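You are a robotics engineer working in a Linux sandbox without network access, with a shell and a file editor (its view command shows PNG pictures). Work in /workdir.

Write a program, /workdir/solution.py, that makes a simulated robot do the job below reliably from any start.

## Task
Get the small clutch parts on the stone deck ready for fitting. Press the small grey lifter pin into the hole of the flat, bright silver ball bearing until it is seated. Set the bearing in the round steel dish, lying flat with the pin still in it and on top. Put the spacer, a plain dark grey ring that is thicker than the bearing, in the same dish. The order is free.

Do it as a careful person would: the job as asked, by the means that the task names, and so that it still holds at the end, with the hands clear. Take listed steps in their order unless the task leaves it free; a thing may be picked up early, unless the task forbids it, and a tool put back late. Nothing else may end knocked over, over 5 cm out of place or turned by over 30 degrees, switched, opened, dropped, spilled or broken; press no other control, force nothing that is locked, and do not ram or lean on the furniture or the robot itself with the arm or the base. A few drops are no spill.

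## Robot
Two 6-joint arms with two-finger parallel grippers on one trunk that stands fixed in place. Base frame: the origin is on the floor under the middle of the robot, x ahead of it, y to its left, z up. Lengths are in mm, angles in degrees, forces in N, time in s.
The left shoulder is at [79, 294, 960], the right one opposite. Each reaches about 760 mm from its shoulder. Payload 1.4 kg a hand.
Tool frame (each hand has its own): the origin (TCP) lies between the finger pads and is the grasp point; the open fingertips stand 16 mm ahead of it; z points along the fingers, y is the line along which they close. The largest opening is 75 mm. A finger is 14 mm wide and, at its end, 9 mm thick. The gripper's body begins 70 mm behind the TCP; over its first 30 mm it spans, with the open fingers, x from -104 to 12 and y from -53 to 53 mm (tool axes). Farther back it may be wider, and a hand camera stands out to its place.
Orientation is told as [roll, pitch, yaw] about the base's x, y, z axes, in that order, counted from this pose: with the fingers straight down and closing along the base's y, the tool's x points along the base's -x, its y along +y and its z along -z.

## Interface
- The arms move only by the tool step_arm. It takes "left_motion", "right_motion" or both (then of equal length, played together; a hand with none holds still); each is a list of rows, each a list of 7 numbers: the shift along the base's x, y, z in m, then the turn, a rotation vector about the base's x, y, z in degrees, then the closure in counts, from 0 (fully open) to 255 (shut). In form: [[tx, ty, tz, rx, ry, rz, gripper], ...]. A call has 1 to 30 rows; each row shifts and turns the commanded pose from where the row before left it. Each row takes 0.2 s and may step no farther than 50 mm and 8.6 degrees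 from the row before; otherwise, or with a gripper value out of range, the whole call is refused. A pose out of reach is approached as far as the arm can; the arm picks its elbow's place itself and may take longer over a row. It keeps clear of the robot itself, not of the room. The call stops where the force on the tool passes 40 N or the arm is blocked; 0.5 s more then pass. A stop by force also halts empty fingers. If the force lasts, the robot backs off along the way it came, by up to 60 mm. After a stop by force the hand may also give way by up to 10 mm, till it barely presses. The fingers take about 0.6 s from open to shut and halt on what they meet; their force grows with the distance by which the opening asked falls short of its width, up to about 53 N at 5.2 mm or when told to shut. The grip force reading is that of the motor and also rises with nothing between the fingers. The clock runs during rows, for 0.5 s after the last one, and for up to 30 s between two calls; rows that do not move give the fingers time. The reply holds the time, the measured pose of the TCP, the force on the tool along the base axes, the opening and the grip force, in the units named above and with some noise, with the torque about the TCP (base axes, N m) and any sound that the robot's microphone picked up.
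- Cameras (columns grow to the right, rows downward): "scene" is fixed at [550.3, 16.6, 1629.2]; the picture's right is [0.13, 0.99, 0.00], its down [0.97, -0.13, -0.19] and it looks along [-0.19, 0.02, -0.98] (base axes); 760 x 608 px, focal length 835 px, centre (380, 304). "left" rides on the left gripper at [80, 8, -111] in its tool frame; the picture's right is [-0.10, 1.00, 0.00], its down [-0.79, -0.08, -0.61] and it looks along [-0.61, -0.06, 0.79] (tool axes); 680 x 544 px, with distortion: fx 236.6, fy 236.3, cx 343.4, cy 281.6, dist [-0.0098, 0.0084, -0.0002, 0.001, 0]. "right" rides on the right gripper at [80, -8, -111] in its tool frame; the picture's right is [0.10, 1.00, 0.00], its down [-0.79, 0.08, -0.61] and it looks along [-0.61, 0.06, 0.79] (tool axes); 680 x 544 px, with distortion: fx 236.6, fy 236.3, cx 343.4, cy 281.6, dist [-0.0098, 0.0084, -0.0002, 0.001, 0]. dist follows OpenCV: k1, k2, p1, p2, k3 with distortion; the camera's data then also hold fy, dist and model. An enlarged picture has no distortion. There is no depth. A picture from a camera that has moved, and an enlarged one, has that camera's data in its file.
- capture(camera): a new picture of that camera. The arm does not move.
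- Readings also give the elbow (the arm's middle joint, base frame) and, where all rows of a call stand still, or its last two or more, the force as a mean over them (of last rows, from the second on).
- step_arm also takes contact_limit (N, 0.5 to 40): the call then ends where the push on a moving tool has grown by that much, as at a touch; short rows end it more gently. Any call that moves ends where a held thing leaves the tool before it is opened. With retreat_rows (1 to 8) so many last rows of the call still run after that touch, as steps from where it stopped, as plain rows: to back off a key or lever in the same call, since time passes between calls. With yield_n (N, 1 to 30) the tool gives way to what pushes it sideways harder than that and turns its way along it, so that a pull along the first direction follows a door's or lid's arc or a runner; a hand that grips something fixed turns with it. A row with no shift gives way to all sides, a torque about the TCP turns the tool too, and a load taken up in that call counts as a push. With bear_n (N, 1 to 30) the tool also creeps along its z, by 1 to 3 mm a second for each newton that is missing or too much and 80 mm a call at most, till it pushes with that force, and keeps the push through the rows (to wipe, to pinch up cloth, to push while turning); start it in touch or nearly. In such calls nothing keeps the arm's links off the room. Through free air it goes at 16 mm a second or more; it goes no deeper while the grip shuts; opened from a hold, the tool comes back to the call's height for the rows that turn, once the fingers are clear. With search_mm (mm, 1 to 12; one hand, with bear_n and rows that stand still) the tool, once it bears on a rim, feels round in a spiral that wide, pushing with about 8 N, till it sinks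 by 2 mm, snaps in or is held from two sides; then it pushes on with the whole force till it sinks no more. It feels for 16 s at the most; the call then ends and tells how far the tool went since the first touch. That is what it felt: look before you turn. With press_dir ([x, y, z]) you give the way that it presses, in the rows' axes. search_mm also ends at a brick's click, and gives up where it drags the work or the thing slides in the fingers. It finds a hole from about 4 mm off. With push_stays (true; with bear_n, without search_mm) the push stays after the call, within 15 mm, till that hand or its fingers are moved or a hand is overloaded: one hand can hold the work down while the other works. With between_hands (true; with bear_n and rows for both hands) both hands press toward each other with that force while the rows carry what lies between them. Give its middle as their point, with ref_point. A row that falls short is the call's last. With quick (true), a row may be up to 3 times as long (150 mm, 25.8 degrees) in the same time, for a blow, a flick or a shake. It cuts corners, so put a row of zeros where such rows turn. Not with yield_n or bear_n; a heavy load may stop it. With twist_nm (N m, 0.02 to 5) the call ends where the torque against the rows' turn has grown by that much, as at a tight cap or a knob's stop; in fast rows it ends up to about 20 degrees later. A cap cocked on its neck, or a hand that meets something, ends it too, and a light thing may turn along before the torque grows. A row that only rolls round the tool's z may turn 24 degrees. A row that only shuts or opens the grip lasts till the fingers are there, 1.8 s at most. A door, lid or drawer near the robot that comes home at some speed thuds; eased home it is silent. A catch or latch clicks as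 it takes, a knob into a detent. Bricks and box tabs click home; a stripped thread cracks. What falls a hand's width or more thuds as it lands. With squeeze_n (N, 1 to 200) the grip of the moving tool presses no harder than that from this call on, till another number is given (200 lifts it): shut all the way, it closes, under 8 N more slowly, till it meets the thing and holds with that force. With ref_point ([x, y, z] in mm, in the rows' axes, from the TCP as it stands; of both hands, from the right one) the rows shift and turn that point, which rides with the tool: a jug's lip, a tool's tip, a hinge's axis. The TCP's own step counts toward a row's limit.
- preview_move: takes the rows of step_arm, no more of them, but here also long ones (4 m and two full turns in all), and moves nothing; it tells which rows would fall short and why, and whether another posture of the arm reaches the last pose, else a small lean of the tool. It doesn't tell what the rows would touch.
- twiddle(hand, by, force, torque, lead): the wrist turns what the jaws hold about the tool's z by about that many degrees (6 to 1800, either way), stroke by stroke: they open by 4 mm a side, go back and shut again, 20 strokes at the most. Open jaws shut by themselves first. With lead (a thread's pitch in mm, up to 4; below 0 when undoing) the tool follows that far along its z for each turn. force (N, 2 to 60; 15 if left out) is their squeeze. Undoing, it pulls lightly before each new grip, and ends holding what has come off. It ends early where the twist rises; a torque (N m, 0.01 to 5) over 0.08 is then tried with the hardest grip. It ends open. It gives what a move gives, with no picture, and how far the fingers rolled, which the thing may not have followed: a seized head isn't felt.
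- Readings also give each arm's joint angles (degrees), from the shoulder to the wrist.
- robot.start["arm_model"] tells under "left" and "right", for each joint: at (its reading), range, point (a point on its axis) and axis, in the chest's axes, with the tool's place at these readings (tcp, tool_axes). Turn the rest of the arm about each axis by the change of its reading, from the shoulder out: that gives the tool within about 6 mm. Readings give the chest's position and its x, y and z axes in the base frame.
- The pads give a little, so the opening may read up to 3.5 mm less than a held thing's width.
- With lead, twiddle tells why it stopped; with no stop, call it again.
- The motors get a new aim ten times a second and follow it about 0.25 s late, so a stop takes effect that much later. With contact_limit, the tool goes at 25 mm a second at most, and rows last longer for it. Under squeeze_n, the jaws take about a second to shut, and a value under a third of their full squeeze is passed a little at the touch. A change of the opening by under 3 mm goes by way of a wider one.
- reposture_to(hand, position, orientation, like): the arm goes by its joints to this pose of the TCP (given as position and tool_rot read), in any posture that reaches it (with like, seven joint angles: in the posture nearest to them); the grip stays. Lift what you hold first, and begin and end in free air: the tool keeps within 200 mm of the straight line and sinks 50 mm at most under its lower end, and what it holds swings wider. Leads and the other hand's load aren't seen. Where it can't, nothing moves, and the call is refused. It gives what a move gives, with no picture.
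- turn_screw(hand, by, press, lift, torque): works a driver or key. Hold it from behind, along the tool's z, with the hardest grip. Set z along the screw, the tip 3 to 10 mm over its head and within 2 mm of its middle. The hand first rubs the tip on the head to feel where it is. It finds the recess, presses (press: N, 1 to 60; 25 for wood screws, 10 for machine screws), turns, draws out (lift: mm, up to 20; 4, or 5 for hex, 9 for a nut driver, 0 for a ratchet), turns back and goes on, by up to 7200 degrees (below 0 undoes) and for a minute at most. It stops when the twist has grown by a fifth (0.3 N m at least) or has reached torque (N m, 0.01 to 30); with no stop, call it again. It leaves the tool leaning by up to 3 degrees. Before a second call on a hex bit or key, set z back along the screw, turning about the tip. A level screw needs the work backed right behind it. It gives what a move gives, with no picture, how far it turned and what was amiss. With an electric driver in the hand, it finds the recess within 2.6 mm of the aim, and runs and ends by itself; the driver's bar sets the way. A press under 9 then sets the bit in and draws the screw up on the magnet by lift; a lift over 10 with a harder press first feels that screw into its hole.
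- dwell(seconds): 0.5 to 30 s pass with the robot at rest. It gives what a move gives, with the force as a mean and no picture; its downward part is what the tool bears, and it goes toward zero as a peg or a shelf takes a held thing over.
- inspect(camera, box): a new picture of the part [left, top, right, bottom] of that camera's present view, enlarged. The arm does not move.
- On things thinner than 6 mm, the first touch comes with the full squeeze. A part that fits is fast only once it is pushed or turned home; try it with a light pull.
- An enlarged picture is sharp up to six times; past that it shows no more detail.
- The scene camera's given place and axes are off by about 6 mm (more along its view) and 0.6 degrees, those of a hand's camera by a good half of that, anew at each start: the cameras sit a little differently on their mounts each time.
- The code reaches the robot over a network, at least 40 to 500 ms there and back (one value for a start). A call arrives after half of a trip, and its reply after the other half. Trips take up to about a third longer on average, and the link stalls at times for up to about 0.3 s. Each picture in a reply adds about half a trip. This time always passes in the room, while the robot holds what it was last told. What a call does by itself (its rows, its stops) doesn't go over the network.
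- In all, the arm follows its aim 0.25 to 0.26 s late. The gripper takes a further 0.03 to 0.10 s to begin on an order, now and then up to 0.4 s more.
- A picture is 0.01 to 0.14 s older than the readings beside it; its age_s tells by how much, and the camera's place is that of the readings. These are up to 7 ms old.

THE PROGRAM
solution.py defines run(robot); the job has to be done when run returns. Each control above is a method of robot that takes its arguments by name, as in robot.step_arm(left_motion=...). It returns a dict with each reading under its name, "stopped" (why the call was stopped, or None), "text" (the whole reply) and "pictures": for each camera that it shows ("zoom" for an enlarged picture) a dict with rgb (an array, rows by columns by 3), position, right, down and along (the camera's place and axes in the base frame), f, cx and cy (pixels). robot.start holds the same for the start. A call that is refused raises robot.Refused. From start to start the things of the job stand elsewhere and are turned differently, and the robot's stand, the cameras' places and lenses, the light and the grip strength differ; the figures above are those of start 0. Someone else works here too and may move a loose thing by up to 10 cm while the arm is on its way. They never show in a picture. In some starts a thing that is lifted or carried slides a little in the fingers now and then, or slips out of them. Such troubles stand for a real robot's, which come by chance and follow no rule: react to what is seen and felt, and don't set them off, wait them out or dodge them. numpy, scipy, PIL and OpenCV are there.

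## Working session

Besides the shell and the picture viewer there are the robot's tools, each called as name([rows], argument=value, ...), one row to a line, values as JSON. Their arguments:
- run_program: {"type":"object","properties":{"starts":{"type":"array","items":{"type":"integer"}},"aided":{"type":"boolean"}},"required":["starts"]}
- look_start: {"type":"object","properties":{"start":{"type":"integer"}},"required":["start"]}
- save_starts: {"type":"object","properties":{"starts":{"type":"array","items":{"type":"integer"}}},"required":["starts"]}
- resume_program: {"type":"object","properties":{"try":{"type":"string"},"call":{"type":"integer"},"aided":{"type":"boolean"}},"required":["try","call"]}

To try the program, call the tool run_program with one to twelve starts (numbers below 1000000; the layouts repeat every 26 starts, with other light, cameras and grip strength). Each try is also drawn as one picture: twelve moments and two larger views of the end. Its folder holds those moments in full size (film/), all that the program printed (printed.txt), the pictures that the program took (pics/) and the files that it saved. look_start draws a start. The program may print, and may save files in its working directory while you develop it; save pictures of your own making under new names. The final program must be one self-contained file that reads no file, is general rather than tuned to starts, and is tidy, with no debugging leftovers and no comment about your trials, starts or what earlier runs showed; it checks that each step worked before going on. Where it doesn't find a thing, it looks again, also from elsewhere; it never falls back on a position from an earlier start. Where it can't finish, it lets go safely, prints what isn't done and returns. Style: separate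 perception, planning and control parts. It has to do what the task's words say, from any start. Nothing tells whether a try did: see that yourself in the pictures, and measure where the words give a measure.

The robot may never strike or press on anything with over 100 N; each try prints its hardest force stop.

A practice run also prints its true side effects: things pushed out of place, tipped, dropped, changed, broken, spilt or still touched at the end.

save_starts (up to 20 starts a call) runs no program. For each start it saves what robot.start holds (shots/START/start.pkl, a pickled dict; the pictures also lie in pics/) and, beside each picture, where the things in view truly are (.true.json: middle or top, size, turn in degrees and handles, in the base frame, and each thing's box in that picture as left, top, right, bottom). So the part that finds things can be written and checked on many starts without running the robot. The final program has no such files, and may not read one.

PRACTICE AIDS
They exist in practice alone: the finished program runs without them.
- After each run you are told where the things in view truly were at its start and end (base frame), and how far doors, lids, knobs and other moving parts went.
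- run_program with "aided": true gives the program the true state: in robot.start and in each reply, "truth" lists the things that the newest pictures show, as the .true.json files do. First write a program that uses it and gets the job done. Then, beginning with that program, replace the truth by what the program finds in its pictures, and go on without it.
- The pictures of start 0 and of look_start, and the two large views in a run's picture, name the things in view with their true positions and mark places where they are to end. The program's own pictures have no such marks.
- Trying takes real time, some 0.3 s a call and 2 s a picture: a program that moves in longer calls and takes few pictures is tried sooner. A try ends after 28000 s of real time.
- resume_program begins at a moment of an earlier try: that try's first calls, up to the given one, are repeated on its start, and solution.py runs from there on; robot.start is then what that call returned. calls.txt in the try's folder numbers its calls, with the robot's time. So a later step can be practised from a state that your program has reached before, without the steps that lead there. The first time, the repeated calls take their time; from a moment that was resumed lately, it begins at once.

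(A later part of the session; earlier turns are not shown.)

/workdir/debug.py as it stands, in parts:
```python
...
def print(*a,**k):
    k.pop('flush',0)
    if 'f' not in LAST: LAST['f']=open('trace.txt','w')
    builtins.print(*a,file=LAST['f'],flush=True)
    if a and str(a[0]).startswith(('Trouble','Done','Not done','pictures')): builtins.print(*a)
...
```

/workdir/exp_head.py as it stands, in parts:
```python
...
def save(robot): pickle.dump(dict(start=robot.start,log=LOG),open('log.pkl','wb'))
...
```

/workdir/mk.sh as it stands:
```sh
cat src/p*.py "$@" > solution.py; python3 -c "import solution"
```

run_program(starts=[120,121,122,123,124,125,126,127,128,129,130,131])

```text
start 120: the program ran to its end; ended at 241 s after 126 calls; force stops 0; side effects: parts dish was pushed out of place; picture: runs/031_start120/film.png
truly, at the start (base frame, mm): clutch release bearing middle [446.0, -157.0, 724.0], turned 35.0 degrees; steel parts dish middle [502.0, 114.0, 741.0], turned 60.0 degrees; spacer ring middle [507.0, -106.0, 727.0], turned -100.0 degrees; clutch lifter pin middle [490.0, -180.0, 731.0], turned -90.0 degrees; oil bottle middle [732.0, 198.0, 748.0], turned 2.0 degrees
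truly, at the end (base frame, mm): clutch release bearing middle [432.0, 15.0, 738.0], turned 42.0 degrees; steel parts dish middle [444.0, 51.0, 741.0], turned 71.0 degrees; spacer ring middle [432.0, 71.0, 741.0], turned -69.0 degrees; low stool middle [714.0, -425.0, 800.0], turned -90.0 degrees; clutch lifter pin middle [432.0, 15.0, 746.0], turned -77.0 degrees; rag middle [440.0, -739.0, 727.0]
Trouble: the bearing with the pin does not come down on its place.
Trouble: the bearing with the pin does not come down on its place.
Done: the bearing with its pin, and the spacer, are in the dish.

start 121: the program ran to its end; ended at 249 s after 136 calls; force stops 0; side effects: none; picture: runs/031_start121/film.png
truly, at the start (base frame, mm): clutch release bearing middle [473.0, -49.0, 724.0], turned 78.0 degrees; steel parts dish middle [561.0, 154.0, 741.0], turned 33.0 degrees; spacer ring middle [648.0, -13.0, 727.0], turned -96.0 degrees; rag middle [490.0, -639.0, 727.0]; driver chuck middle [544.0, -730.0, 870.0], turned to 0.0 degrees (shut 0.0, open 360.0); clutch lifter pin middle [540.0, -80.0, 731.0], turned -90.0 degrees
truly, at the end (base frame, mm): clutch release bearing middle [551.0, 228.0, 738.0], turned 110.0 degrees; steel parts dish middle [551.0, 192.0, 741.0], turned 20.0 degrees; spacer ring middle [531.0, 183.0, 741.0], turned -76.0 degrees; clutch lifter pin middle [551.0, 228.0, 746.0], turned -52.0 degrees; rag middle [490.0, -639.0, 727.0]
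truly, parts that move: driver chuck turns from 0 (shut) to 360 (open) degrees: 0 at the start, 0 to 0 on the way, 0 at the end
Done: the bearing with its pin, and the spacer, are in the dish.

start 122: the program ran to its end; ended at 273 s after 154 calls; force stops 0; side effects: none; picture: runs/031_start122/film.png
truly, at the start (base frame, mm): clutch release bearing middle [494.0, -151.0, 724.0], turned -104.0 degrees; steel parts dish middle [521.0, 217.0, 741.0], turned -127.0 degrees; spacer ring middle [570.0, 13.0, 727.0], turned -140.0 degrees; rag middle [490.0, -689.0, 727.0]; driver chuck middle [544.0, -780.0, 870.0], turned to 0.0 degrees (shut 0.0, open 360.0)
truly, at the end (base frame, mm): clutch release bearing middle [496.0, 217.0, 738.0], turned -60.0 degrees; steel parts dish middle [521.0, 217.0, 741.0], turned -127.0 degrees; spacer ring middle [543.0, 218.0, 741.0], turned -50.0 degrees; clutch lifter pin middle [496.0, 217.0, 746.0], turned -47.0 degrees; rag middle [490.0, -689.0, 727.0]; low stool middle [764.0, -375.0, 800.0], turned -90.0 degrees
truly, parts that move: driver chuck turns from 0 (shut) to 360 (open) degrees: 0 at the start, 0 to 0 on the way, 0 at the end
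Trouble: the left arm was stopped: stopped in row 1 (left hand): the held thing left the tool; the commanded pose is now the measured one.
Done: the bearing with its pin, and the spacer, are in the dish.

start 123: the program ran to its end; ended at 315 s after 177 calls; force stops 0; side effects: none; picture: runs/031_start123/film.png
truly, at the start (base frame, mm): clutch release bearing middle [409.0, -135.0, 724.0], turned 126.0 degrees; steel parts dish middle [563.0, 144.0, 741.0], turned -178.0 degrees; spacer ring middle [583.0, -159.0, 727.0], turned 163.0 degrees; clutch lifter pin middle [490.0, -180.0, 731.0], turned -90.0 degrees
truly, at the end (base frame, mm): clutch release bearing middle [538.0, 126.0, 738.0], turned 159.0 degrees; steel parts dish middle [563.0, 144.0, 741.0], turned -178.0 degrees; spacer ring middle [556.0, 164.0, 741.0], turned -154.0 degrees; clutch lifter pin middle [538.0, 126.0, 746.0], turned -47.0 degrees; low stool middle [714.0, -425.0, 800.0], turned -90.0 degrees
Done: the bearing with its pin, and the spacer, are in the dish.

start 124: the program ran to its end; ended at 292 s after 146 calls; force stops 0; side effects: none; picture: runs/031_start124/film.png
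truly, at the start (base frame, mm): clutch release bearing middle [684.0, -135.0, 724.0], turned -33.0 degrees; steel parts dish middle [631.0, 112.0, 741.0], turned 170.0 degrees; spacer ring middle [643.0, -4.0, 727.0], turned 165.0 degrees
truly, at the end (base frame, mm): clutch release bearing middle [632.0, 133.0, 738.0], turned 19.0 degrees; steel parts dish middle [630.0, 110.0, 741.0], turned 166.0 degrees; spacer ring middle [605.0, 96.0, 741.0], turned 170.0 degrees; clutch lifter pin middle [632.0, 133.0, 746.0], turned -35.0 degrees
Done: the bearing with its pin, and the spacer, are in the dish.

start 125: the program ran to its end; ended at 232 s after 131 calls; force stops 0; side effects: none; picture: runs/031_start125/film.png
truly, at the start (base frame, mm): clutch release bearing middle [448.0, -99.0, 724.0], turned -63.0 degrees; steel parts dish middle [478.0, 182.0, 741.0], turned 124.0 degrees; spacer ring middle [533.0, -127.0, 727.0], turned 109.0 degrees; clutch lifter pin middle [490.0, -130.0, 731.0], turned -90.0 degrees; rag middle [440.0, -689.0, 727.0]; driver chuck middle [494.0, -780.0, 870.0], turned to 0.0 degrees (shut 0.0, open 360.0); oil bottle middle [732.0, 248.0, 748.0], turned 2.0 degrees
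truly, at the end (base frame, mm): clutch release bearing middle [502.0, 182.0, 738.0], turned -28.0 degrees; steel parts dish middle [478.0, 182.0, 741.0], turned 124.0 degrees; spacer ring middle [456.0, 169.0, 741.0], turned 139.0 degrees; clutch lifter pin middle [502.0, 182.0, 746.0], turned -51.0 degrees; low stool middle [714.0, -375.0, 800.0], turned -90.0 degrees; rag middle [440.0, -689.0, 727.0]
truly, parts that move: driver chuck turns from 0 (shut) to 360 (open) degrees: 0 at the start, 0 to 0 on the way, 0 at the end
Done: the bearing with its pin, and the spacer, are in the dish.

start 126: the program ran to its end; ended at 220 s after 99 calls; force stops 0; side effects: none; picture: runs/031_start126/film.png
truly, at the start (base frame, mm): clutch release bearing middle [487.0, -196.0, 724.0], turned -1.0 degrees; steel parts dish middle [495.0, 68.0, 741.0], turned 167.0 degrees; spacer ring middle [594.0, -67.0, 727.0], turned -56.0 degrees; clutch lifter pin middle [540.0, -180.0, 731.0], turned -90.0 degrees; rag middle [490.0, -739.0, 727.0]
truly, at the end (base frame, mm): clutch release bearing middle [466.0, 84.0, 738.0], turned 26.0 degrees; steel parts dish middle [495.0, 68.0, 741.0], turned 167.0 degrees; spacer ring middle [483.0, 46.0, 741.0], turned -40.0 degrees; clutch lifter pin middle [466.0, 84.0, 746.0], turned -61.0 degrees
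Done: the bearing with its pin, and the spacer, are in the dish.

start 127: the program ran to its end; ended at 255 s after 136 calls; force stops 0; side effects: none; picture: runs/031_start127/film.png
truly, at the start (base frame, mm): clutch release bearing middle [536.0, -56.0, 724.0], turned -73.0 degrees; steel parts dish middle [620.0, 110.0, 741.0], turned 116.0 degrees; spacer ring middle [606.0, -23.0, 727.0], turned 117.0 degrees; clutch lifter pin middle [590.0, -180.0, 731.0], turned -90.0 degrees
truly, at the end (base frame, mm): clutch release bearing middle [596.0, 111.0, 738.0], turned -54.0 degrees; steel parts dish middle [620.0, 110.0, 741.0], turned 116.0 degrees; spacer ring middle [640.0, 124.0, 741.0], turned 131.0 degrees; clutch lifter pin middle [596.0, 111.0, 746.0], turned -56.0 degrees
Done: the bearing with its pin, and the spacer, are in the dish.

start 128: the program ran to its end; ended at 247 s after 143 calls; force stops 0; side effects: none; picture: runs/031_start128/film.png
truly, at the start (base frame, mm): clutch release bearing middle [464.0, 48.0, 724.0], turned -126.0 degrees; steel parts dish middle [502.0, 257.0, 741.0], turned -82.0 degrees; spacer ring middle [622.0, 87.0, 727.0], turned -74.0 degrees; rag middle [490.0, -689.0, 727.0]; driver chuck middle [544.0, -780.0, 870.0], turned to 0.0 degrees (shut 0.0, open 360.0); driver trigger middle [518.0, -824.0, 831.0], slid to -0.0 (shut 0.0, open 7.0); 9 mm T-wrench middle [686.0, -665.0, 727.0], turned 155.0 degrees; cordless driver middle [510.0, -837.0, 808.0], turned 59.0 degrees; low stool middle [764.0, -375.0, 800.0], turned -90.0 degrees; clutch lifter pin middle [540.0, -130.0, 731.0], turned -90.0 degrees
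truly, at the end (base frame, mm): clutch release bearing middle [494.0, 278.0, 738.0], turned -95.0 degrees; steel parts dish middle [502.0, 257.0, 741.0], turned -82.0 degrees; spacer ring middle [531.0, 258.0, 741.0], turned -63.0 degrees; clutch lifter pin middle [494.0, 278.0, 746.0], turned -42.0 degrees; rag middle [490.0, -689.0, 727.0]; low stool middle [764.0, -375.0, 800.0], turned -90.0 degrees
truly, parts that move: driver chuck turns from 0 (shut) to 360 (open) degrees: 0 at the start, 0 to 0 on the way, 0 at the end; driver trigger slides from 0 (shut) to 7 (open) mm: -0 at the start, -0 to -0 on the way, -0 at the end
Trouble: the spacer is not where it was.
Done: the bearing with its pin, and the spacer, are in the dish.

start 129: the program ran to its end; ended at 279 s after 145 calls; force stops 0; side effects: none; picture: runs/031_start129/film.png
truly, at the start (base frame, mm): clutch release bearing middle [449.0, -13.0, 724.0], turned 145.0 degrees; steel parts dish middle [544.0, 155.0, 741.0], turned -36.0 degrees; spacer ring middle [513.0, -84.0, 727.0], turned 101.0 degrees; clutch lifter pin middle [490.0, -180.0, 731.0], turned -90.0 degrees
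truly, at the end (base frame, mm): clutch release bearing middle [524.0, 167.0, 738.0], turned 168.0 degrees; steel parts dish middle [544.0, 155.0, 741.0], turned -36.0 degrees; spacer ring middle [570.0, 156.0, 741.0], turned 133.0 degrees; clutch lifter pin middle [524.0, 168.0, 746.0], turned -54.0 degrees; low stool middle [714.0, -425.0, 800.0], turned -90.0 degrees
Trouble: the spacer is not where it was.
Done: the bearing with its pin, and the spacer, are in the dish.

start 130: the program ran to its end; ended at 282 s after 150 calls; force stops 0; side effects: none; picture: runs/031_start130/film.png
truly, at the start (base frame, mm): clutch release bearing middle [460.0, -123.0, 724.0], turned -48.0 degrees; steel parts dish middle [523.0, 166.0, 741.0], turned -120.0 degrees; spacer ring middle [566.0, 5.0, 727.0], turned -31.0 degrees; rag middle [490.0, -689.0, 727.0]; clutch lifter pin middle [540.0, -130.0, 731.0], turned -90.0 degrees; driver chuck middle [544.0, -780.0, 870.0], turned to 0.0 degrees (shut 0.0, open 360.0)
truly, at the end (base frame, mm): clutch release bearing middle [546.0, 180.0, 738.0], turned -16.0 degrees; steel parts dish middle [523.0, 166.0, 741.0], turned -120.0 degrees; spacer ring middle [507.0, 146.0, 741.0], turned -17.0 degrees; clutch lifter pin middle [546.0, 180.0, 746.0], turned -53.0 degrees; rag middle [490.0, -689.0, 727.0]; low stool middle [764.0, -375.0, 800.0], turned -90.0 degrees
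truly, parts that move: driver chuck turns from 0 (shut) to 360 (open) degrees: 0 at the start, 0 to 0 on the way, 0 at the end
Trouble: the spacer is not where it was.
Done: the bearing with its pin, and the spacer, are in the dish.

start 131: the program ran to its end; ended at 278 s after 148 calls; force stops 0; side effects: none; picture: runs/031_start131/film.png
truly, at the start (base frame, mm): clutch release bearing middle [543.0, 22.0, 724.0], turned 73.0 degrees; steel parts dish middle [574.0, 180.0, 741.0], turned 59.0 degrees; spacer ring middle [641.0, -33.0, 727.0], turned 41.0 degrees; clutch lifter pin middle [540.0, -180.0, 731.0], turned -90.0 degrees
truly, at the end (base frame, mm): clutch release bearing middle [553.0, 193.0, 738.0], turned 94.0 degrees; steel parts dish middle [574.0, 180.0, 741.0], turned 59.0 degrees; spacer ring middle [598.0, 180.0, 741.0], turned 44.0 degrees; clutch lifter pin middle [553.0, 193.0, 746.0], turned -49.0 degrees; low stool middle [764.0, -425.0, 800.0], turned -90.0 degrees
Trouble: the left arm was stopped: stopped in row 11 (left hand): the held thing left the tool; the commanded pose is now the measured one.
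Done: the bearing with its pin, and the spacer, are in the dish.
```

View /workdir/runs/031_start120/film.png

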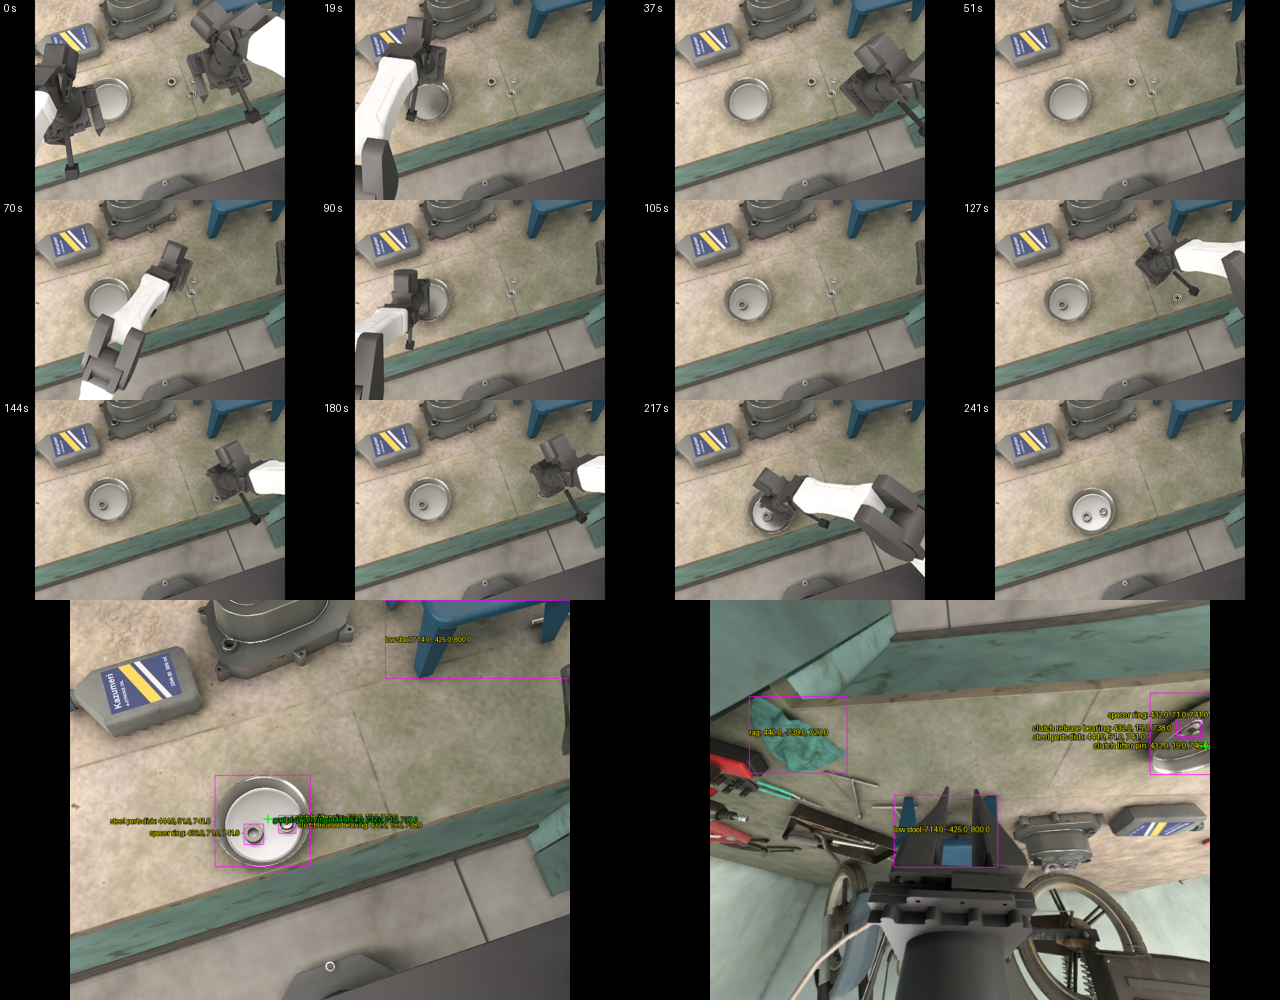

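```bash
cd /workdir && ls runs/031_start120 runs/031_start120/film; ls runs/031_start120/pics | wc -l; cut -c1-200 runs/031_start120/calls.txt | sed -n 1,130p
```

```text
runs/031_start120:
calls.txt
film
film.png
pics
printed.txt
solution.py

runs/031_start120/film:
00_0s.png
01_19s.png
02_37s.png
03_51s.png
04_70s.png
05_90s.png
06_105s.png
07_127s.png
08_144s.png
09_180s.png
10_217s.png
11_241s.png
122
1 2.3 s step_arm
2 4.7 s step_arm
3 4.8 s capture
4 7.0 s step_arm
5 9.7 s step_arm
6 12.9 s step_arm
7 14.8 s step_arm
8 14.9 s inspect
9 15.2 s capture
10 18.5 s step_arm
11 21.4 s step_arm
12 24.1 s step_arm
13 26.7 s step_arm
14 30.0 s step_arm
15 31.8 s step_arm
16 32.0 s inspect
17 32.2 s capture
18 36.9 s step_arm
19 39.3 s step_arm
20 39.4 s capture
21 41.4 s inspect
22 42.9 s inspect
23 43.4 s inspect
24 43.9 s inspect
25 44.6 s inspect
26 45.1 s inspect
27 50.9 s step_arm
28 54.3 s step_arm
29 58.4 s step_arm
30 60.5 s step_arm
31 60.6 s capture
32 61.7 s inspect
33 64.9 s step_arm
34 65.0 s capture
35 65.9 s inspect
36 68.0 s step_arm
37 69.8 s step_arm
38 70.0 s inspect
39 72.6 s step_arm
40 72.7 s inspect
41 75.7 s step_arm
42 80.4 s step_arm
43 80.6 s capture
44 82.7 s inspect
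45 85.8 s step_arm
46 87.6 s step_arm
47 89.9 s step_arm
48 91.5 s step_arm
49 94.4 s step_arm
50 97.2 s step_arm
51 99.5 s step_arm
52 99.6 s capture
53 101.5 s inspect
54 102.8 s inspect
55 103.3 s inspect
56 103.8 s inspect
57 104.4 s inspect
58 105.0 s inspect
59 105.5 s inspect
60 107.8 s step_arm
61 110.1 s step_arm
62 113.0 s step_arm
63 114.8 s step_arm
64 114.9 s capture
65 116.3 s inspect
66 119.7 s step_arm
67 121.5 s step_arm
68 123.4 s step_arm
69 123.5 s capture
70 124.6 s inspect
71 126.8 s step_arm
72 126.9 s inspect
73 129.4 s step_arm
74 129.6 s inspect
75 131.5 s step_arm
76 133.4 s step_arm
77 133.5 s capture
78 134.8 s inspect
79 135.1 s inspect
80 135.3 s capture
81 135.5 s inspect
82 136.6 s inspect
83 137.1 s inspect
84 137.7 s inspect
85 138.2 s inspect
86 138.8 s inspect
87 140.2 s inspect
88 143.9 s step_arm
89 144.0 s capture
90 145.2 s inspect
91 145.5 s inspect
92 149.1 s step_arm
93 149.2 s inspect
94 156.1 s step_arm
95 160.1 s step_arm
96 162.8 s step_arm
97 166.6 s step_arm
98 166.7 s inspect
99 180.3 s step_arm
100 186.4 s step_arm
101 186.5 s capture
102 188.9 s inspect
103 192.3 s step_arm
104 194.8 s step_arm
105 197.5 s step_arm
106 200.3 s step_arm
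107 202.4 s step_arm
108 205.1 s step_arm
109 205.2 s capture
110 205.9 s inspect
111 210.1 s step_arm
112 211.9 s step_arm
113 213.8 s step_arm
114 215.6 s step_arm
115 217.4 s step_arm
116 220.7 s step_arm
117 224.0 s step_arm
118 227.4 s step_arm
119 229.1 s step_arm
120 231.1 s step_arm
121 234.4 s step_arm
122 237.9 s step_arm
123 238.0 s capture
124 239.1 s inspect
125 240.2 s inspect
126 240.8 s inspect
```

```bash
cd /workdir && ls runs/031_start120/pics | grep png | tail -14; python3 - <<'E'
from PIL import Image
import glob
fs=sorted(glob.glob('/workdir/runs/031_start120/pics/*.png'))
sel=[f for f in fs if any(k in f for k in ('101_','102_','109_','110_'))]
print(sel)
ims=[Image.open(f).convert('RGB').resize((600,480)) for f in sel[:4]]+[Image.open('/workdir/runs/031_start120/film/10_217s.png').convert('RGB').resize((600,480))]
W=Image.new('RGB',(1800,960))
for i,m in enumerate(ims): W.paste(m,(600*(i%3),480*(i//3)))
W.save('/workdir/pics/a.png')
E
sh mk.sh debug.py
```

```text
106_zoom.png
109_right.png
110_zoom.png
111_zoom.png
113_zoom.png
120_zoom.png
124_right.png
125_zoom.png
134_right.png
135_zoom.png
150_scene.png
151_zoom.png
152_zoom.png
153_zoom.png
['/workdir/runs/031_start120/pics/101_zoom.png', '/workdir/runs/031_start120/pics/102_zoom.png', '/workdir/runs/031_start120/pics/109_right.png', '/workdir/runs/031_start120/pics/110_zoom.png']
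```

run_program(starts=[120,121,122,131])

```text
start 120: the program ran to its end; ended at 420 s after 229 calls; force stops 0; side effects: none; picture: runs/032_start120/film.png
truly, at the start (base frame, mm): clutch release bearing middle [446.0, -157.0, 724.0], turned 35.0 degrees; steel parts dish middle [502.0, 114.0, 741.0], turned 60.0 degrees; spacer ring middle [507.0, -106.0, 727.0], turned -100.0 degrees; clutch lifter pin middle [490.0, -180.0, 731.0], turned -90.0 degrees; oil bottle middle [732.0, 198.0, 748.0], turned 2.0 degrees
truly, at the end (base frame, mm): clutch release bearing middle [503.0, 89.0, 738.0], turned 102.0 degrees; steel parts dish middle [502.0, 114.0, 741.0], turned 60.0 degrees; spacer ring middle [493.0, 135.0, 741.0], turned -80.0 degrees; clutch lifter pin middle [503.0, 89.0, 746.0], turned -34.0 degrees; low stool middle [714.0, -425.0, 800.0], turned -90.0 degrees
Trouble: the fingers did not close on the bearing with the pin as they should.
Trouble: the fingers did not close on the bearing with the pin as they should.
Trouble: the fingers did not close on the bearing with the pin as they should.
Trouble: the fingers did not close on the bearing with the pin as they should.
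Done: the bearing with its pin, and the spacer, are in the dish.
pictures 99 real 422

start 121: the program ran to its end; ended at 286 s after 162 calls; force stops 0; side effects: none; picture: runs/032_start121/film.png
truly, at the start (base frame, mm): clutch release bearing middle [473.0, -49.0, 724.0], turned 78.0 degrees; steel parts dish middle [561.0, 154.0, 741.0], turned 33.0 degrees; spacer ring middle [648.0, -13.0, 727.0], turned -96.0 degrees; rag middle [490.0, -639.0, 727.0]; driver chuck middle [544.0, -730.0, 870.0], turned to 0.0 degrees (shut 0.0, open 360.0); clutch lifter pin middle [540.0, -80.0, 731.0], turned -90.0 degrees
truly, at the end (base frame, mm): clutch release bearing middle [536.0, 147.0, 738.0], turned 99.0 degrees; steel parts dish middle [558.0, 158.0, 741.0], turned 35.0 degrees; spacer ring middle [567.0, 182.0, 741.0], turned -76.0 degrees; clutch lifter pin middle [536.0, 147.0, 746.0], turned -61.0 degrees; rag middle [490.0, -639.0, 727.0]
truly, parts that move: driver chuck turns from 0 (shut) to 360 (open) degrees: 0 at the start, 0 to 0 on the way, 0 at the end
Trouble: the spacer is not where it was.
Done: the bearing with its pin, and the spacer, are in the dish.
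pictures 73 real 310

start 122: the program ran to its end; ended at 426 s after 243 calls; force stops 0; side effects: none; picture: runs/032_start122/film.png
truly, at the start (base frame, mm): clutch release bearing middle [494.0, -151.0, 724.0], turned -104.0 degrees; steel parts dish middle [521.0, 217.0, 741.0], turned -127.0 degrees; spacer ring middle [570.0, 13.0, 727.0], turned -140.0 degrees; rag middle [490.0, -689.0, 727.0]; driver chuck middle [544.0, -780.0, 870.0], turned to 0.0 degrees (shut 0.0, open 360.0)
truly, at the end (base frame, mm): clutch release bearing middle [497.0, 218.0, 738.0], turned -58.0 degrees; steel parts dish middle [521.0, 217.0, 741.0], turned -127.0 degrees; spacer ring middle [543.0, 217.0, 741.0], turned -73.0 degrees; clutch lifter pin middle [497.0, 218.0, 746.0], turned -46.0 degrees; rag middle [490.0, -689.0, 727.0]; low stool middle [764.0, -375.0, 800.0], turned -90.0 degrees
truly, parts that move: driver chuck turns from 0 (shut) to 360 (open) degrees: 0 at the start, 0 to 0 on the way, 0 at the end
Trouble: the spacer is not where it was.
Trouble: the left arm was stopped: stopped in row 11 (left hand): the held thing left the tool; the commanded pose is now the measured one.
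Done: the bearing with its pin, and the spacer, are in the dish.
pictures 110 real 449

start 131: the program ran to its end; ended at 235 s after 128 calls; force stops 0; side effects: none; picture: runs/032_start131/film.png
truly, at the start (base frame, mm): clutch release bearing middle [543.0, 22.0, 724.0], turned 73.0 degrees; steel parts dish middle [574.0, 180.0, 741.0], turned 59.0 degrees; spacer ring middle [641.0, -33.0, 727.0], turned 41.0 degrees; clutch lifter pin middle [540.0, -180.0, 731.0], turned -90.0 degrees
truly, at the end (base frame, mm): clutch release bearing middle [555.0, 194.0, 738.0], turned 93.0 degrees; steel parts dish middle [574.0, 180.0, 741.0], turned 59.0 degrees; spacer ring middle [598.0, 177.0, 741.0], turned 44.0 degrees; clutch lifter pin middle [555.0, 194.0, 746.0], turned -49.0 degrees; low stool middle [764.0, -425.0, 800.0], turned -90.0 degrees
Done: the bearing with its pin, and the spacer, are in the dish.
pictures 52 real 246
```

```bash
cd /workdir && grep -v -E "recognise|fix |calibrate_mount" runs/032_start120/trace.txt | cut -c1-210 | sed -n 45,190p
```

```text
 148.7    lifts_bearing right -> True 
 148.7 deliver right
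 148.7 put_down right [c74 [420. -80. 720.] h31 lNone]
 163.4    lower [c74 [420. -80. 720.] h31 lNone]
 163.4       held bearing with the pin d [ 0.1 -0.  -0.2  0.1  0.2 -0. ] lean 21.8 s0.80
 166.7          miss [ 0.8 -0.2  2.5] sag [ 1 -2 -1  0  2  1] elbow 103 F [-0.2, 1.0, 0.9]
 168.5          miss [ 1.1 -0.6  2. ] sag [ 1 -1 -1 -1  0  1] elbow 103 F [0.0, 0.0, 0.9]
 171.0          miss [0.5 0.5 0.6] sag [ 1  1  0 -2 -1  0] elbow 103 F [0.3, -1.1, 2.6]
 172.6       open_to right 22 gap 22.5 at [419.3 -80.4 748.8] corner z 11.8
 175.5 survey 
 180.8    find_dish  -> <dish [498. 120. 720.] t0 s0.62> 
 180.8 take R(c12 left <bearing with t [420.7 -79.9 720. ] t0 s0.73> [c0 [420.7 -79.9 720. ] h-46 l34] [c0 [498.  96. 734.] h-25 lNone])
 187.9       open_to left 25 gap 25.0 at [337.2 351.7 946.8] corner z 209.8
 196.8    see left <bearing with t [420.7 -79.9 720. ] t0 s0.73> 10 -> <bearing with t [420.7 -80.  720. ] t0 s0.95> #26
 201.5          miss [ 1.2 -1.4  1.7] sag [-1  2 -2 -1  0 -1] elbow 86 F [-0.2, 0.4, 2.0]
 203.3          miss [ 1.9 -0.6  2.1] sag [-1  2  1 -3  0  1] elbow 86 F [1.6, -1.5, 0.1]
 205.1          miss [-0.9  0.5 -1.7] sag [-1  2  4 -5  0  1] elbow 87 F [0.9, -1.6, 0.1]
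 205.1    see left <bearing with t [420.7 -80.  720. ] t0 s0.95> 5 -> <bearing with t [421.4 -80.6 719.9] t0 s0.82> #27
 208.3          miss [-0.5  2.3  0.3] sag [-1  2  2 -3  0  1] elbow 87 F [-2.5, 3.2, 1.3]
 210.2          miss [ 0.7  0.9 -1.7] sag [ 0  3  0 -4  0  1] elbow 87 F [-3.4, 4.0, 1.2]
 212.1          miss [ 2.3 -1.3  0.9] sag [ 1  2 -1 -2  0  1] elbow 87 F [2.6, -1.2, -0.7]
 213.9          miss [-0.   0.8 -0.7] sag [1 2 0 0 0 1] elbow 87 F [-0.7, 0.1, -0.2]
 213.9    see left <bearing with t [421.4 -80.6 719.9] t0 s0.82> 5 -> <bearing with t [421.4 -81.5 719.8] t0 s0.86> #28
 216.0          miss [ 1.4 -1.2  1.1] sag [ 1  1  1 -1  0  1] elbow 86 F [1.1, -1.4, 1.1]
 217.8          miss [0.2 0.1 0.1] sag [1 1 1 0 0 1] elbow 87 F [0.4, 0.3, 1.8]
 217.8    see left <bearing with t [421.4 -81.5 719.8] t0 s0.86> 5 -> <bearing with t [421.2 -81.  719.9] t0 s0.84> #29
 220.6       shut left gap 0.1 moved [ 0.7 -0.5  0.7] corner z 13.7
Trouble: the fingers did not close on the bearing with the pin as they should.
 222.2       open_to left 16 gap 16.0 at [418.9 -78.4 750.2] corner z 13.6
 222.2 survey 
 231.2    find_dish  -> <dish [498. 120. 720.] t0 s0.62> 
 231.2 take R(c11 left <bearing with t [414.1 -73.2 720. ] t0 s0.77> [c0 [414.1 -73.2 720. ] h-46 l22] [c11 [486.   99.2 734. ] h-10 lNone])
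 238.8       open_to left 25 gap 25.2 at [334.5 347.7 949.6] corner z 212.7
 247.8    see left <bearing with t [414.1 -73.2 720. ] t0 s0.77> 10 -> <bearing with t [414.2 -73.3 719.8] t0 s0.94> #33
 252.6          miss [ 0.3 -0.4  3.9] sag [ 1 -2  4 -2 -1  3] elbow 70 F [0.0, -0.3, 1.0]
 254.5          miss [-0.4 -0.1  0.3] sag [ 1  1  2 -2 -1  2] elbow 70 F [-0.9, 1.4, 1.9]
 254.5    see left <bearing with t [414.2 -73.3 719.8] t0 s0.94> 5 -> <bearing with t [414.3 -73.3 719.9] t0 s0.96> #34
 258.1          miss [-2.1  1.6 -1. ] sag [ 0  2  0  0 -1  2] elbow 70 F [-2.4, 2.7, 1.5]
 259.9          miss [-1.3  0.5 -0.4] sag [ 0  2  1 -3 -1  2] elbow 70 F [4.5, -3.7, -0.4]
 261.8          miss [-0.9  0.5 -0.6] sag [ 0  2  0 -4 -1  1] elbow 70 F [-2.3, 2.2, -0.4]
 261.8    see left <bearing with t [414.3 -73.3 719.9] t0 s0.96> 5 -> <bearing with t [414.9 -73.2 720.1] t0 s0.95> #35
 264.4       shut left gap 17.3 moved [ 1.  -0.4  0.3] corner z 12.6
Trouble: the fingers did not close on the bearing with the pin as they should.
 266.1       open_to left 33 gap 33.5 at [413.5 -72.4 750.4] corner z 13.4
 266.1 survey 
 275.1    find_dish  -> <dish [498. 120. 720.] t0 s0.62> 
 275.1 take R(c12 left <bearing with t [414.3 -74.4 720. ] t0 s0.77> [c0 [414.3 -74.4 720. ] h-47 l34] [c0 [498.  96. 734.] h-25 lNone])
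 282.8       open_to left 25 gap 25.4 at [334.6 348.2 949.5] corner z 212.6
 291.8    see left <bearing with t [414.3 -74.4 720. ] t0 s0.77> 10 -> <bearing with t [414.4 -74.5 720. ] t0 s0.96> #39
 296.4          miss [ 0.3  3.3 -0.8] sag [-2 -1  1 -1 -1  0] elbow 90 F [-1.2, 1.4, 1.5]
 298.3          miss [ 0.6 -0.6  0.6] sag [-1 -1  3 -6 -1  2] elbow 90 F [1.2, -1.4, -0.6]
 298.3    see left <bearing with t [414.4 -74.5 720. ] t0 s0.96> 5 -> <bearing with t [414.8 -74.8 719.9] t0 s0.80> #40
 301.6          miss [ 0.8 -0.   2.2] sag [ 0 -1  3 -5 -1  3] elbow 90 F [1.0, 0.9, 1.8]
 303.4          miss [0.5 0.  0.2] sag [ 0  0  2 -5  0  4] elbow 90 F [-1.5, 2.1, 1.9]
 303.4    see left <bearing with t [414.8 -74.8 719.9] t0 s0.80> 5 -> <bearing with t [413.5 -74.4 719.6] t0 s0.93> #41
 305.5          miss [ 1.8 -1.2  1. ] sag [ 0  0  3 -5  0  3] elbow 90 F [1.3, 0.3, 0.1]
 307.4          miss [ 0.2  0.7 -1. ] sag [ 1  0  5 -5  0  3] elbow 91 F [3.5, -2.8, -1.5]
 307.4    see left <bearing with t [413.5 -74.4 719.6] t0 s0.93> 5 -> <bearing with t [414.4 -75.3 720.2] t0 s0.84> #42
 309.5          miss [-0.5  1.2 -2.1] sag [ 1 -1  4 -4  0  3] elbow 91 F [-1.2, 1.7, 1.1]
 311.3          miss [ 0.2  0.4 -0.6] sag [1 0 0 2 0 3] elbow 90 F [-1.8, 3.2, 0.3]
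 311.3    see left <bearing with t [414.4 -75.3 720.2] t0 s0.84> 5 -> <bearing with t [413.8 -74.5 719.8] t0 s0.94> #43
 314.0       shut left gap 0.0 moved [ 1.4 -1.8  2.7] corner z 15.3
Trouble: the fingers did not close on the bearing with the pin as they should.
 315.6       open_to left 16 gap 16.1 at [412.6 -73.2 751.8] corner z 15.2
 315.6 survey 
 324.6    find_dish  -> <dish [498. 120. 720.] t0 s0.62> 
 324.6 take R(c12 left <bearing with t [406.8 -68.4 720. ] t0 s0.73> [c0 [406.8 -68.4 720. ] h-47 l34] [c0 [498.  96. 734.] h-25 lNone])
 332.4       open_to left 25 gap 24.9 at [336.3 345.8 947.7] corner z 210.8
 341.1    see left <bearing with t [406.8 -68.4 720. ] t0 s0.73> 10 -> <bearing with t [406.9 -68.6 719.9] t0 s0.96> #47
 345.9          miss [ 0.3 -0.8  0.9] sag [-1  0  1 -4  0  0] elbow 94 F [0.0, -0.8, 1.7]
 345.9    see left <bearing with t [406.9 -68.6 719.9] t0 s0.96> 5 -> <bearing with t [407.6 -69.3 719.8] t0 s0.82> #48
 349.1          miss [0.1 0.2 1. ] sag [-1  0  0 -1  0  1] elbow 93 F [-2.9, 1.5, 1.7]
 349.1    see left <bearing with t [407.6 -69.3 719.8] t0 s0.82> 5 -> <bearing with t [407.7 -69.5 720.2] t0 s0.84> #49
 351.8       shut left gap 0.1 moved [ 0.9 -0.9  0.6] corner z 14.4
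Trouble: the fingers did not close on the bearing with the pin as they should.
 353.5       open_to left 16 gap 15.7 at [405.1 -66.2 751.1] corner z 14.4
 353.5 survey 
 362.4    find_dish  -> <dish [498. 120. 720.] t0 s0.62> 
 362.4 take R(c12 left <bearing with t [396.3 -60.  720. ] t0 s0.74> [c0 [396.3 -60.  720. ] h-47 l34] [c0 [498.  96. 734.] h-25 lNone])
 370.4       open_to left 25 gap 25.0 at [334.8 349.9 948.4] corner z 211.5
 379.2    see left <bearing with t [396.3 -60.  720. ] t0 s0.74> 10 -> <bearing with t [396.4 -60.1 720. ] t0 s0.96> #53
 383.9          miss [ 0.6 -2.   3.5] sag [ 1  0  1 -3 -1  2] elbow 98 F [-0.6, -1.1, 2.4]
 385.8          miss [-0.4 -0.3 -0.6] sag [ 0  2  0 -2 -2  1] elbow 98 F [-2.6, 2.3, 0.6]
 385.8    see left <bearing with t [396.4 -60.1 720. ] t0 s0.96> 5 -> <bearing with t [396.8 -60.5 720. ] t0 s0.80> #54
 389.2          miss [-0.  -0.   1.3] sag [ 0  1  1 -3 -1  1] elbow 98 F [-0.4, 0.3, 1.8]
 389.2    see left <bearing with t [396.8 -60.5 720. ] t0 s0.80> 5 -> <bearing with t [396.3 -60.1 720.1] t0 s0.93> #55
 391.9       shut left gap 6.6 moved [ 1.3 -0.5  0.9] corner z 15.2
 391.9       held bearing with the pin d [ 1.5 -0.2 -0.1 -0.7  2.9  0.5] lean 37.1 s0.87
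 391.9 deliver left
 398.9    find_dish  -> <dish [498. 120. 720.] t0 s0.55> 
 398.9    lower [c0 [498.  96. 734.] h-25 lNone]
 398.9       held bearing with the pin d [ 0.1  0.  -0.2 -0.2  0.2  0.1] lean 37.4 s0.88
 404.2          miss [-1.1  0.3  0.5] sag [-1 -1  0 -3 -2  2] elbow 105 F [-0.4, 0.7, 1.2]
 406.4          miss [-0.8  0.2  1.8] sag [-1 -1  0 -6  0  2] elbow 105 F [-3.6, 0.7, 3.2]
 408.5       open_to left 23 gap 22.4 at [493.2  98.  766.7] corner z 30.2
 411.3 survey 
 416.8    find_dish  -> <dish [498. 120. 720.] t0 s0.63> 
Done: the bearing with its pin, and the spacer, are in the dish.
pictures 99 real 422
```

```bash
cd /workdir && python3 - <<'E'
from PIL import Image
d='/workdir/runs/031_start120/'
sel=[d+'pics/'+k for k in ('124_right.png','125_zoom.png','134_right.png','135_zoom.png')]+[d+'film/10_217s.png',d+'pics/150_scene.png']
ims=[Image.open(f).convert('RGB').resize((600,480)) for f in sel]
W=Image.new('RGB',(1800,960))
for i,m in enumerate(ims): W.paste(m,(600*(i%3),480*(i//3)))
W.save('/workdir/pics/a.png')
E
```

```text
(no output)
```

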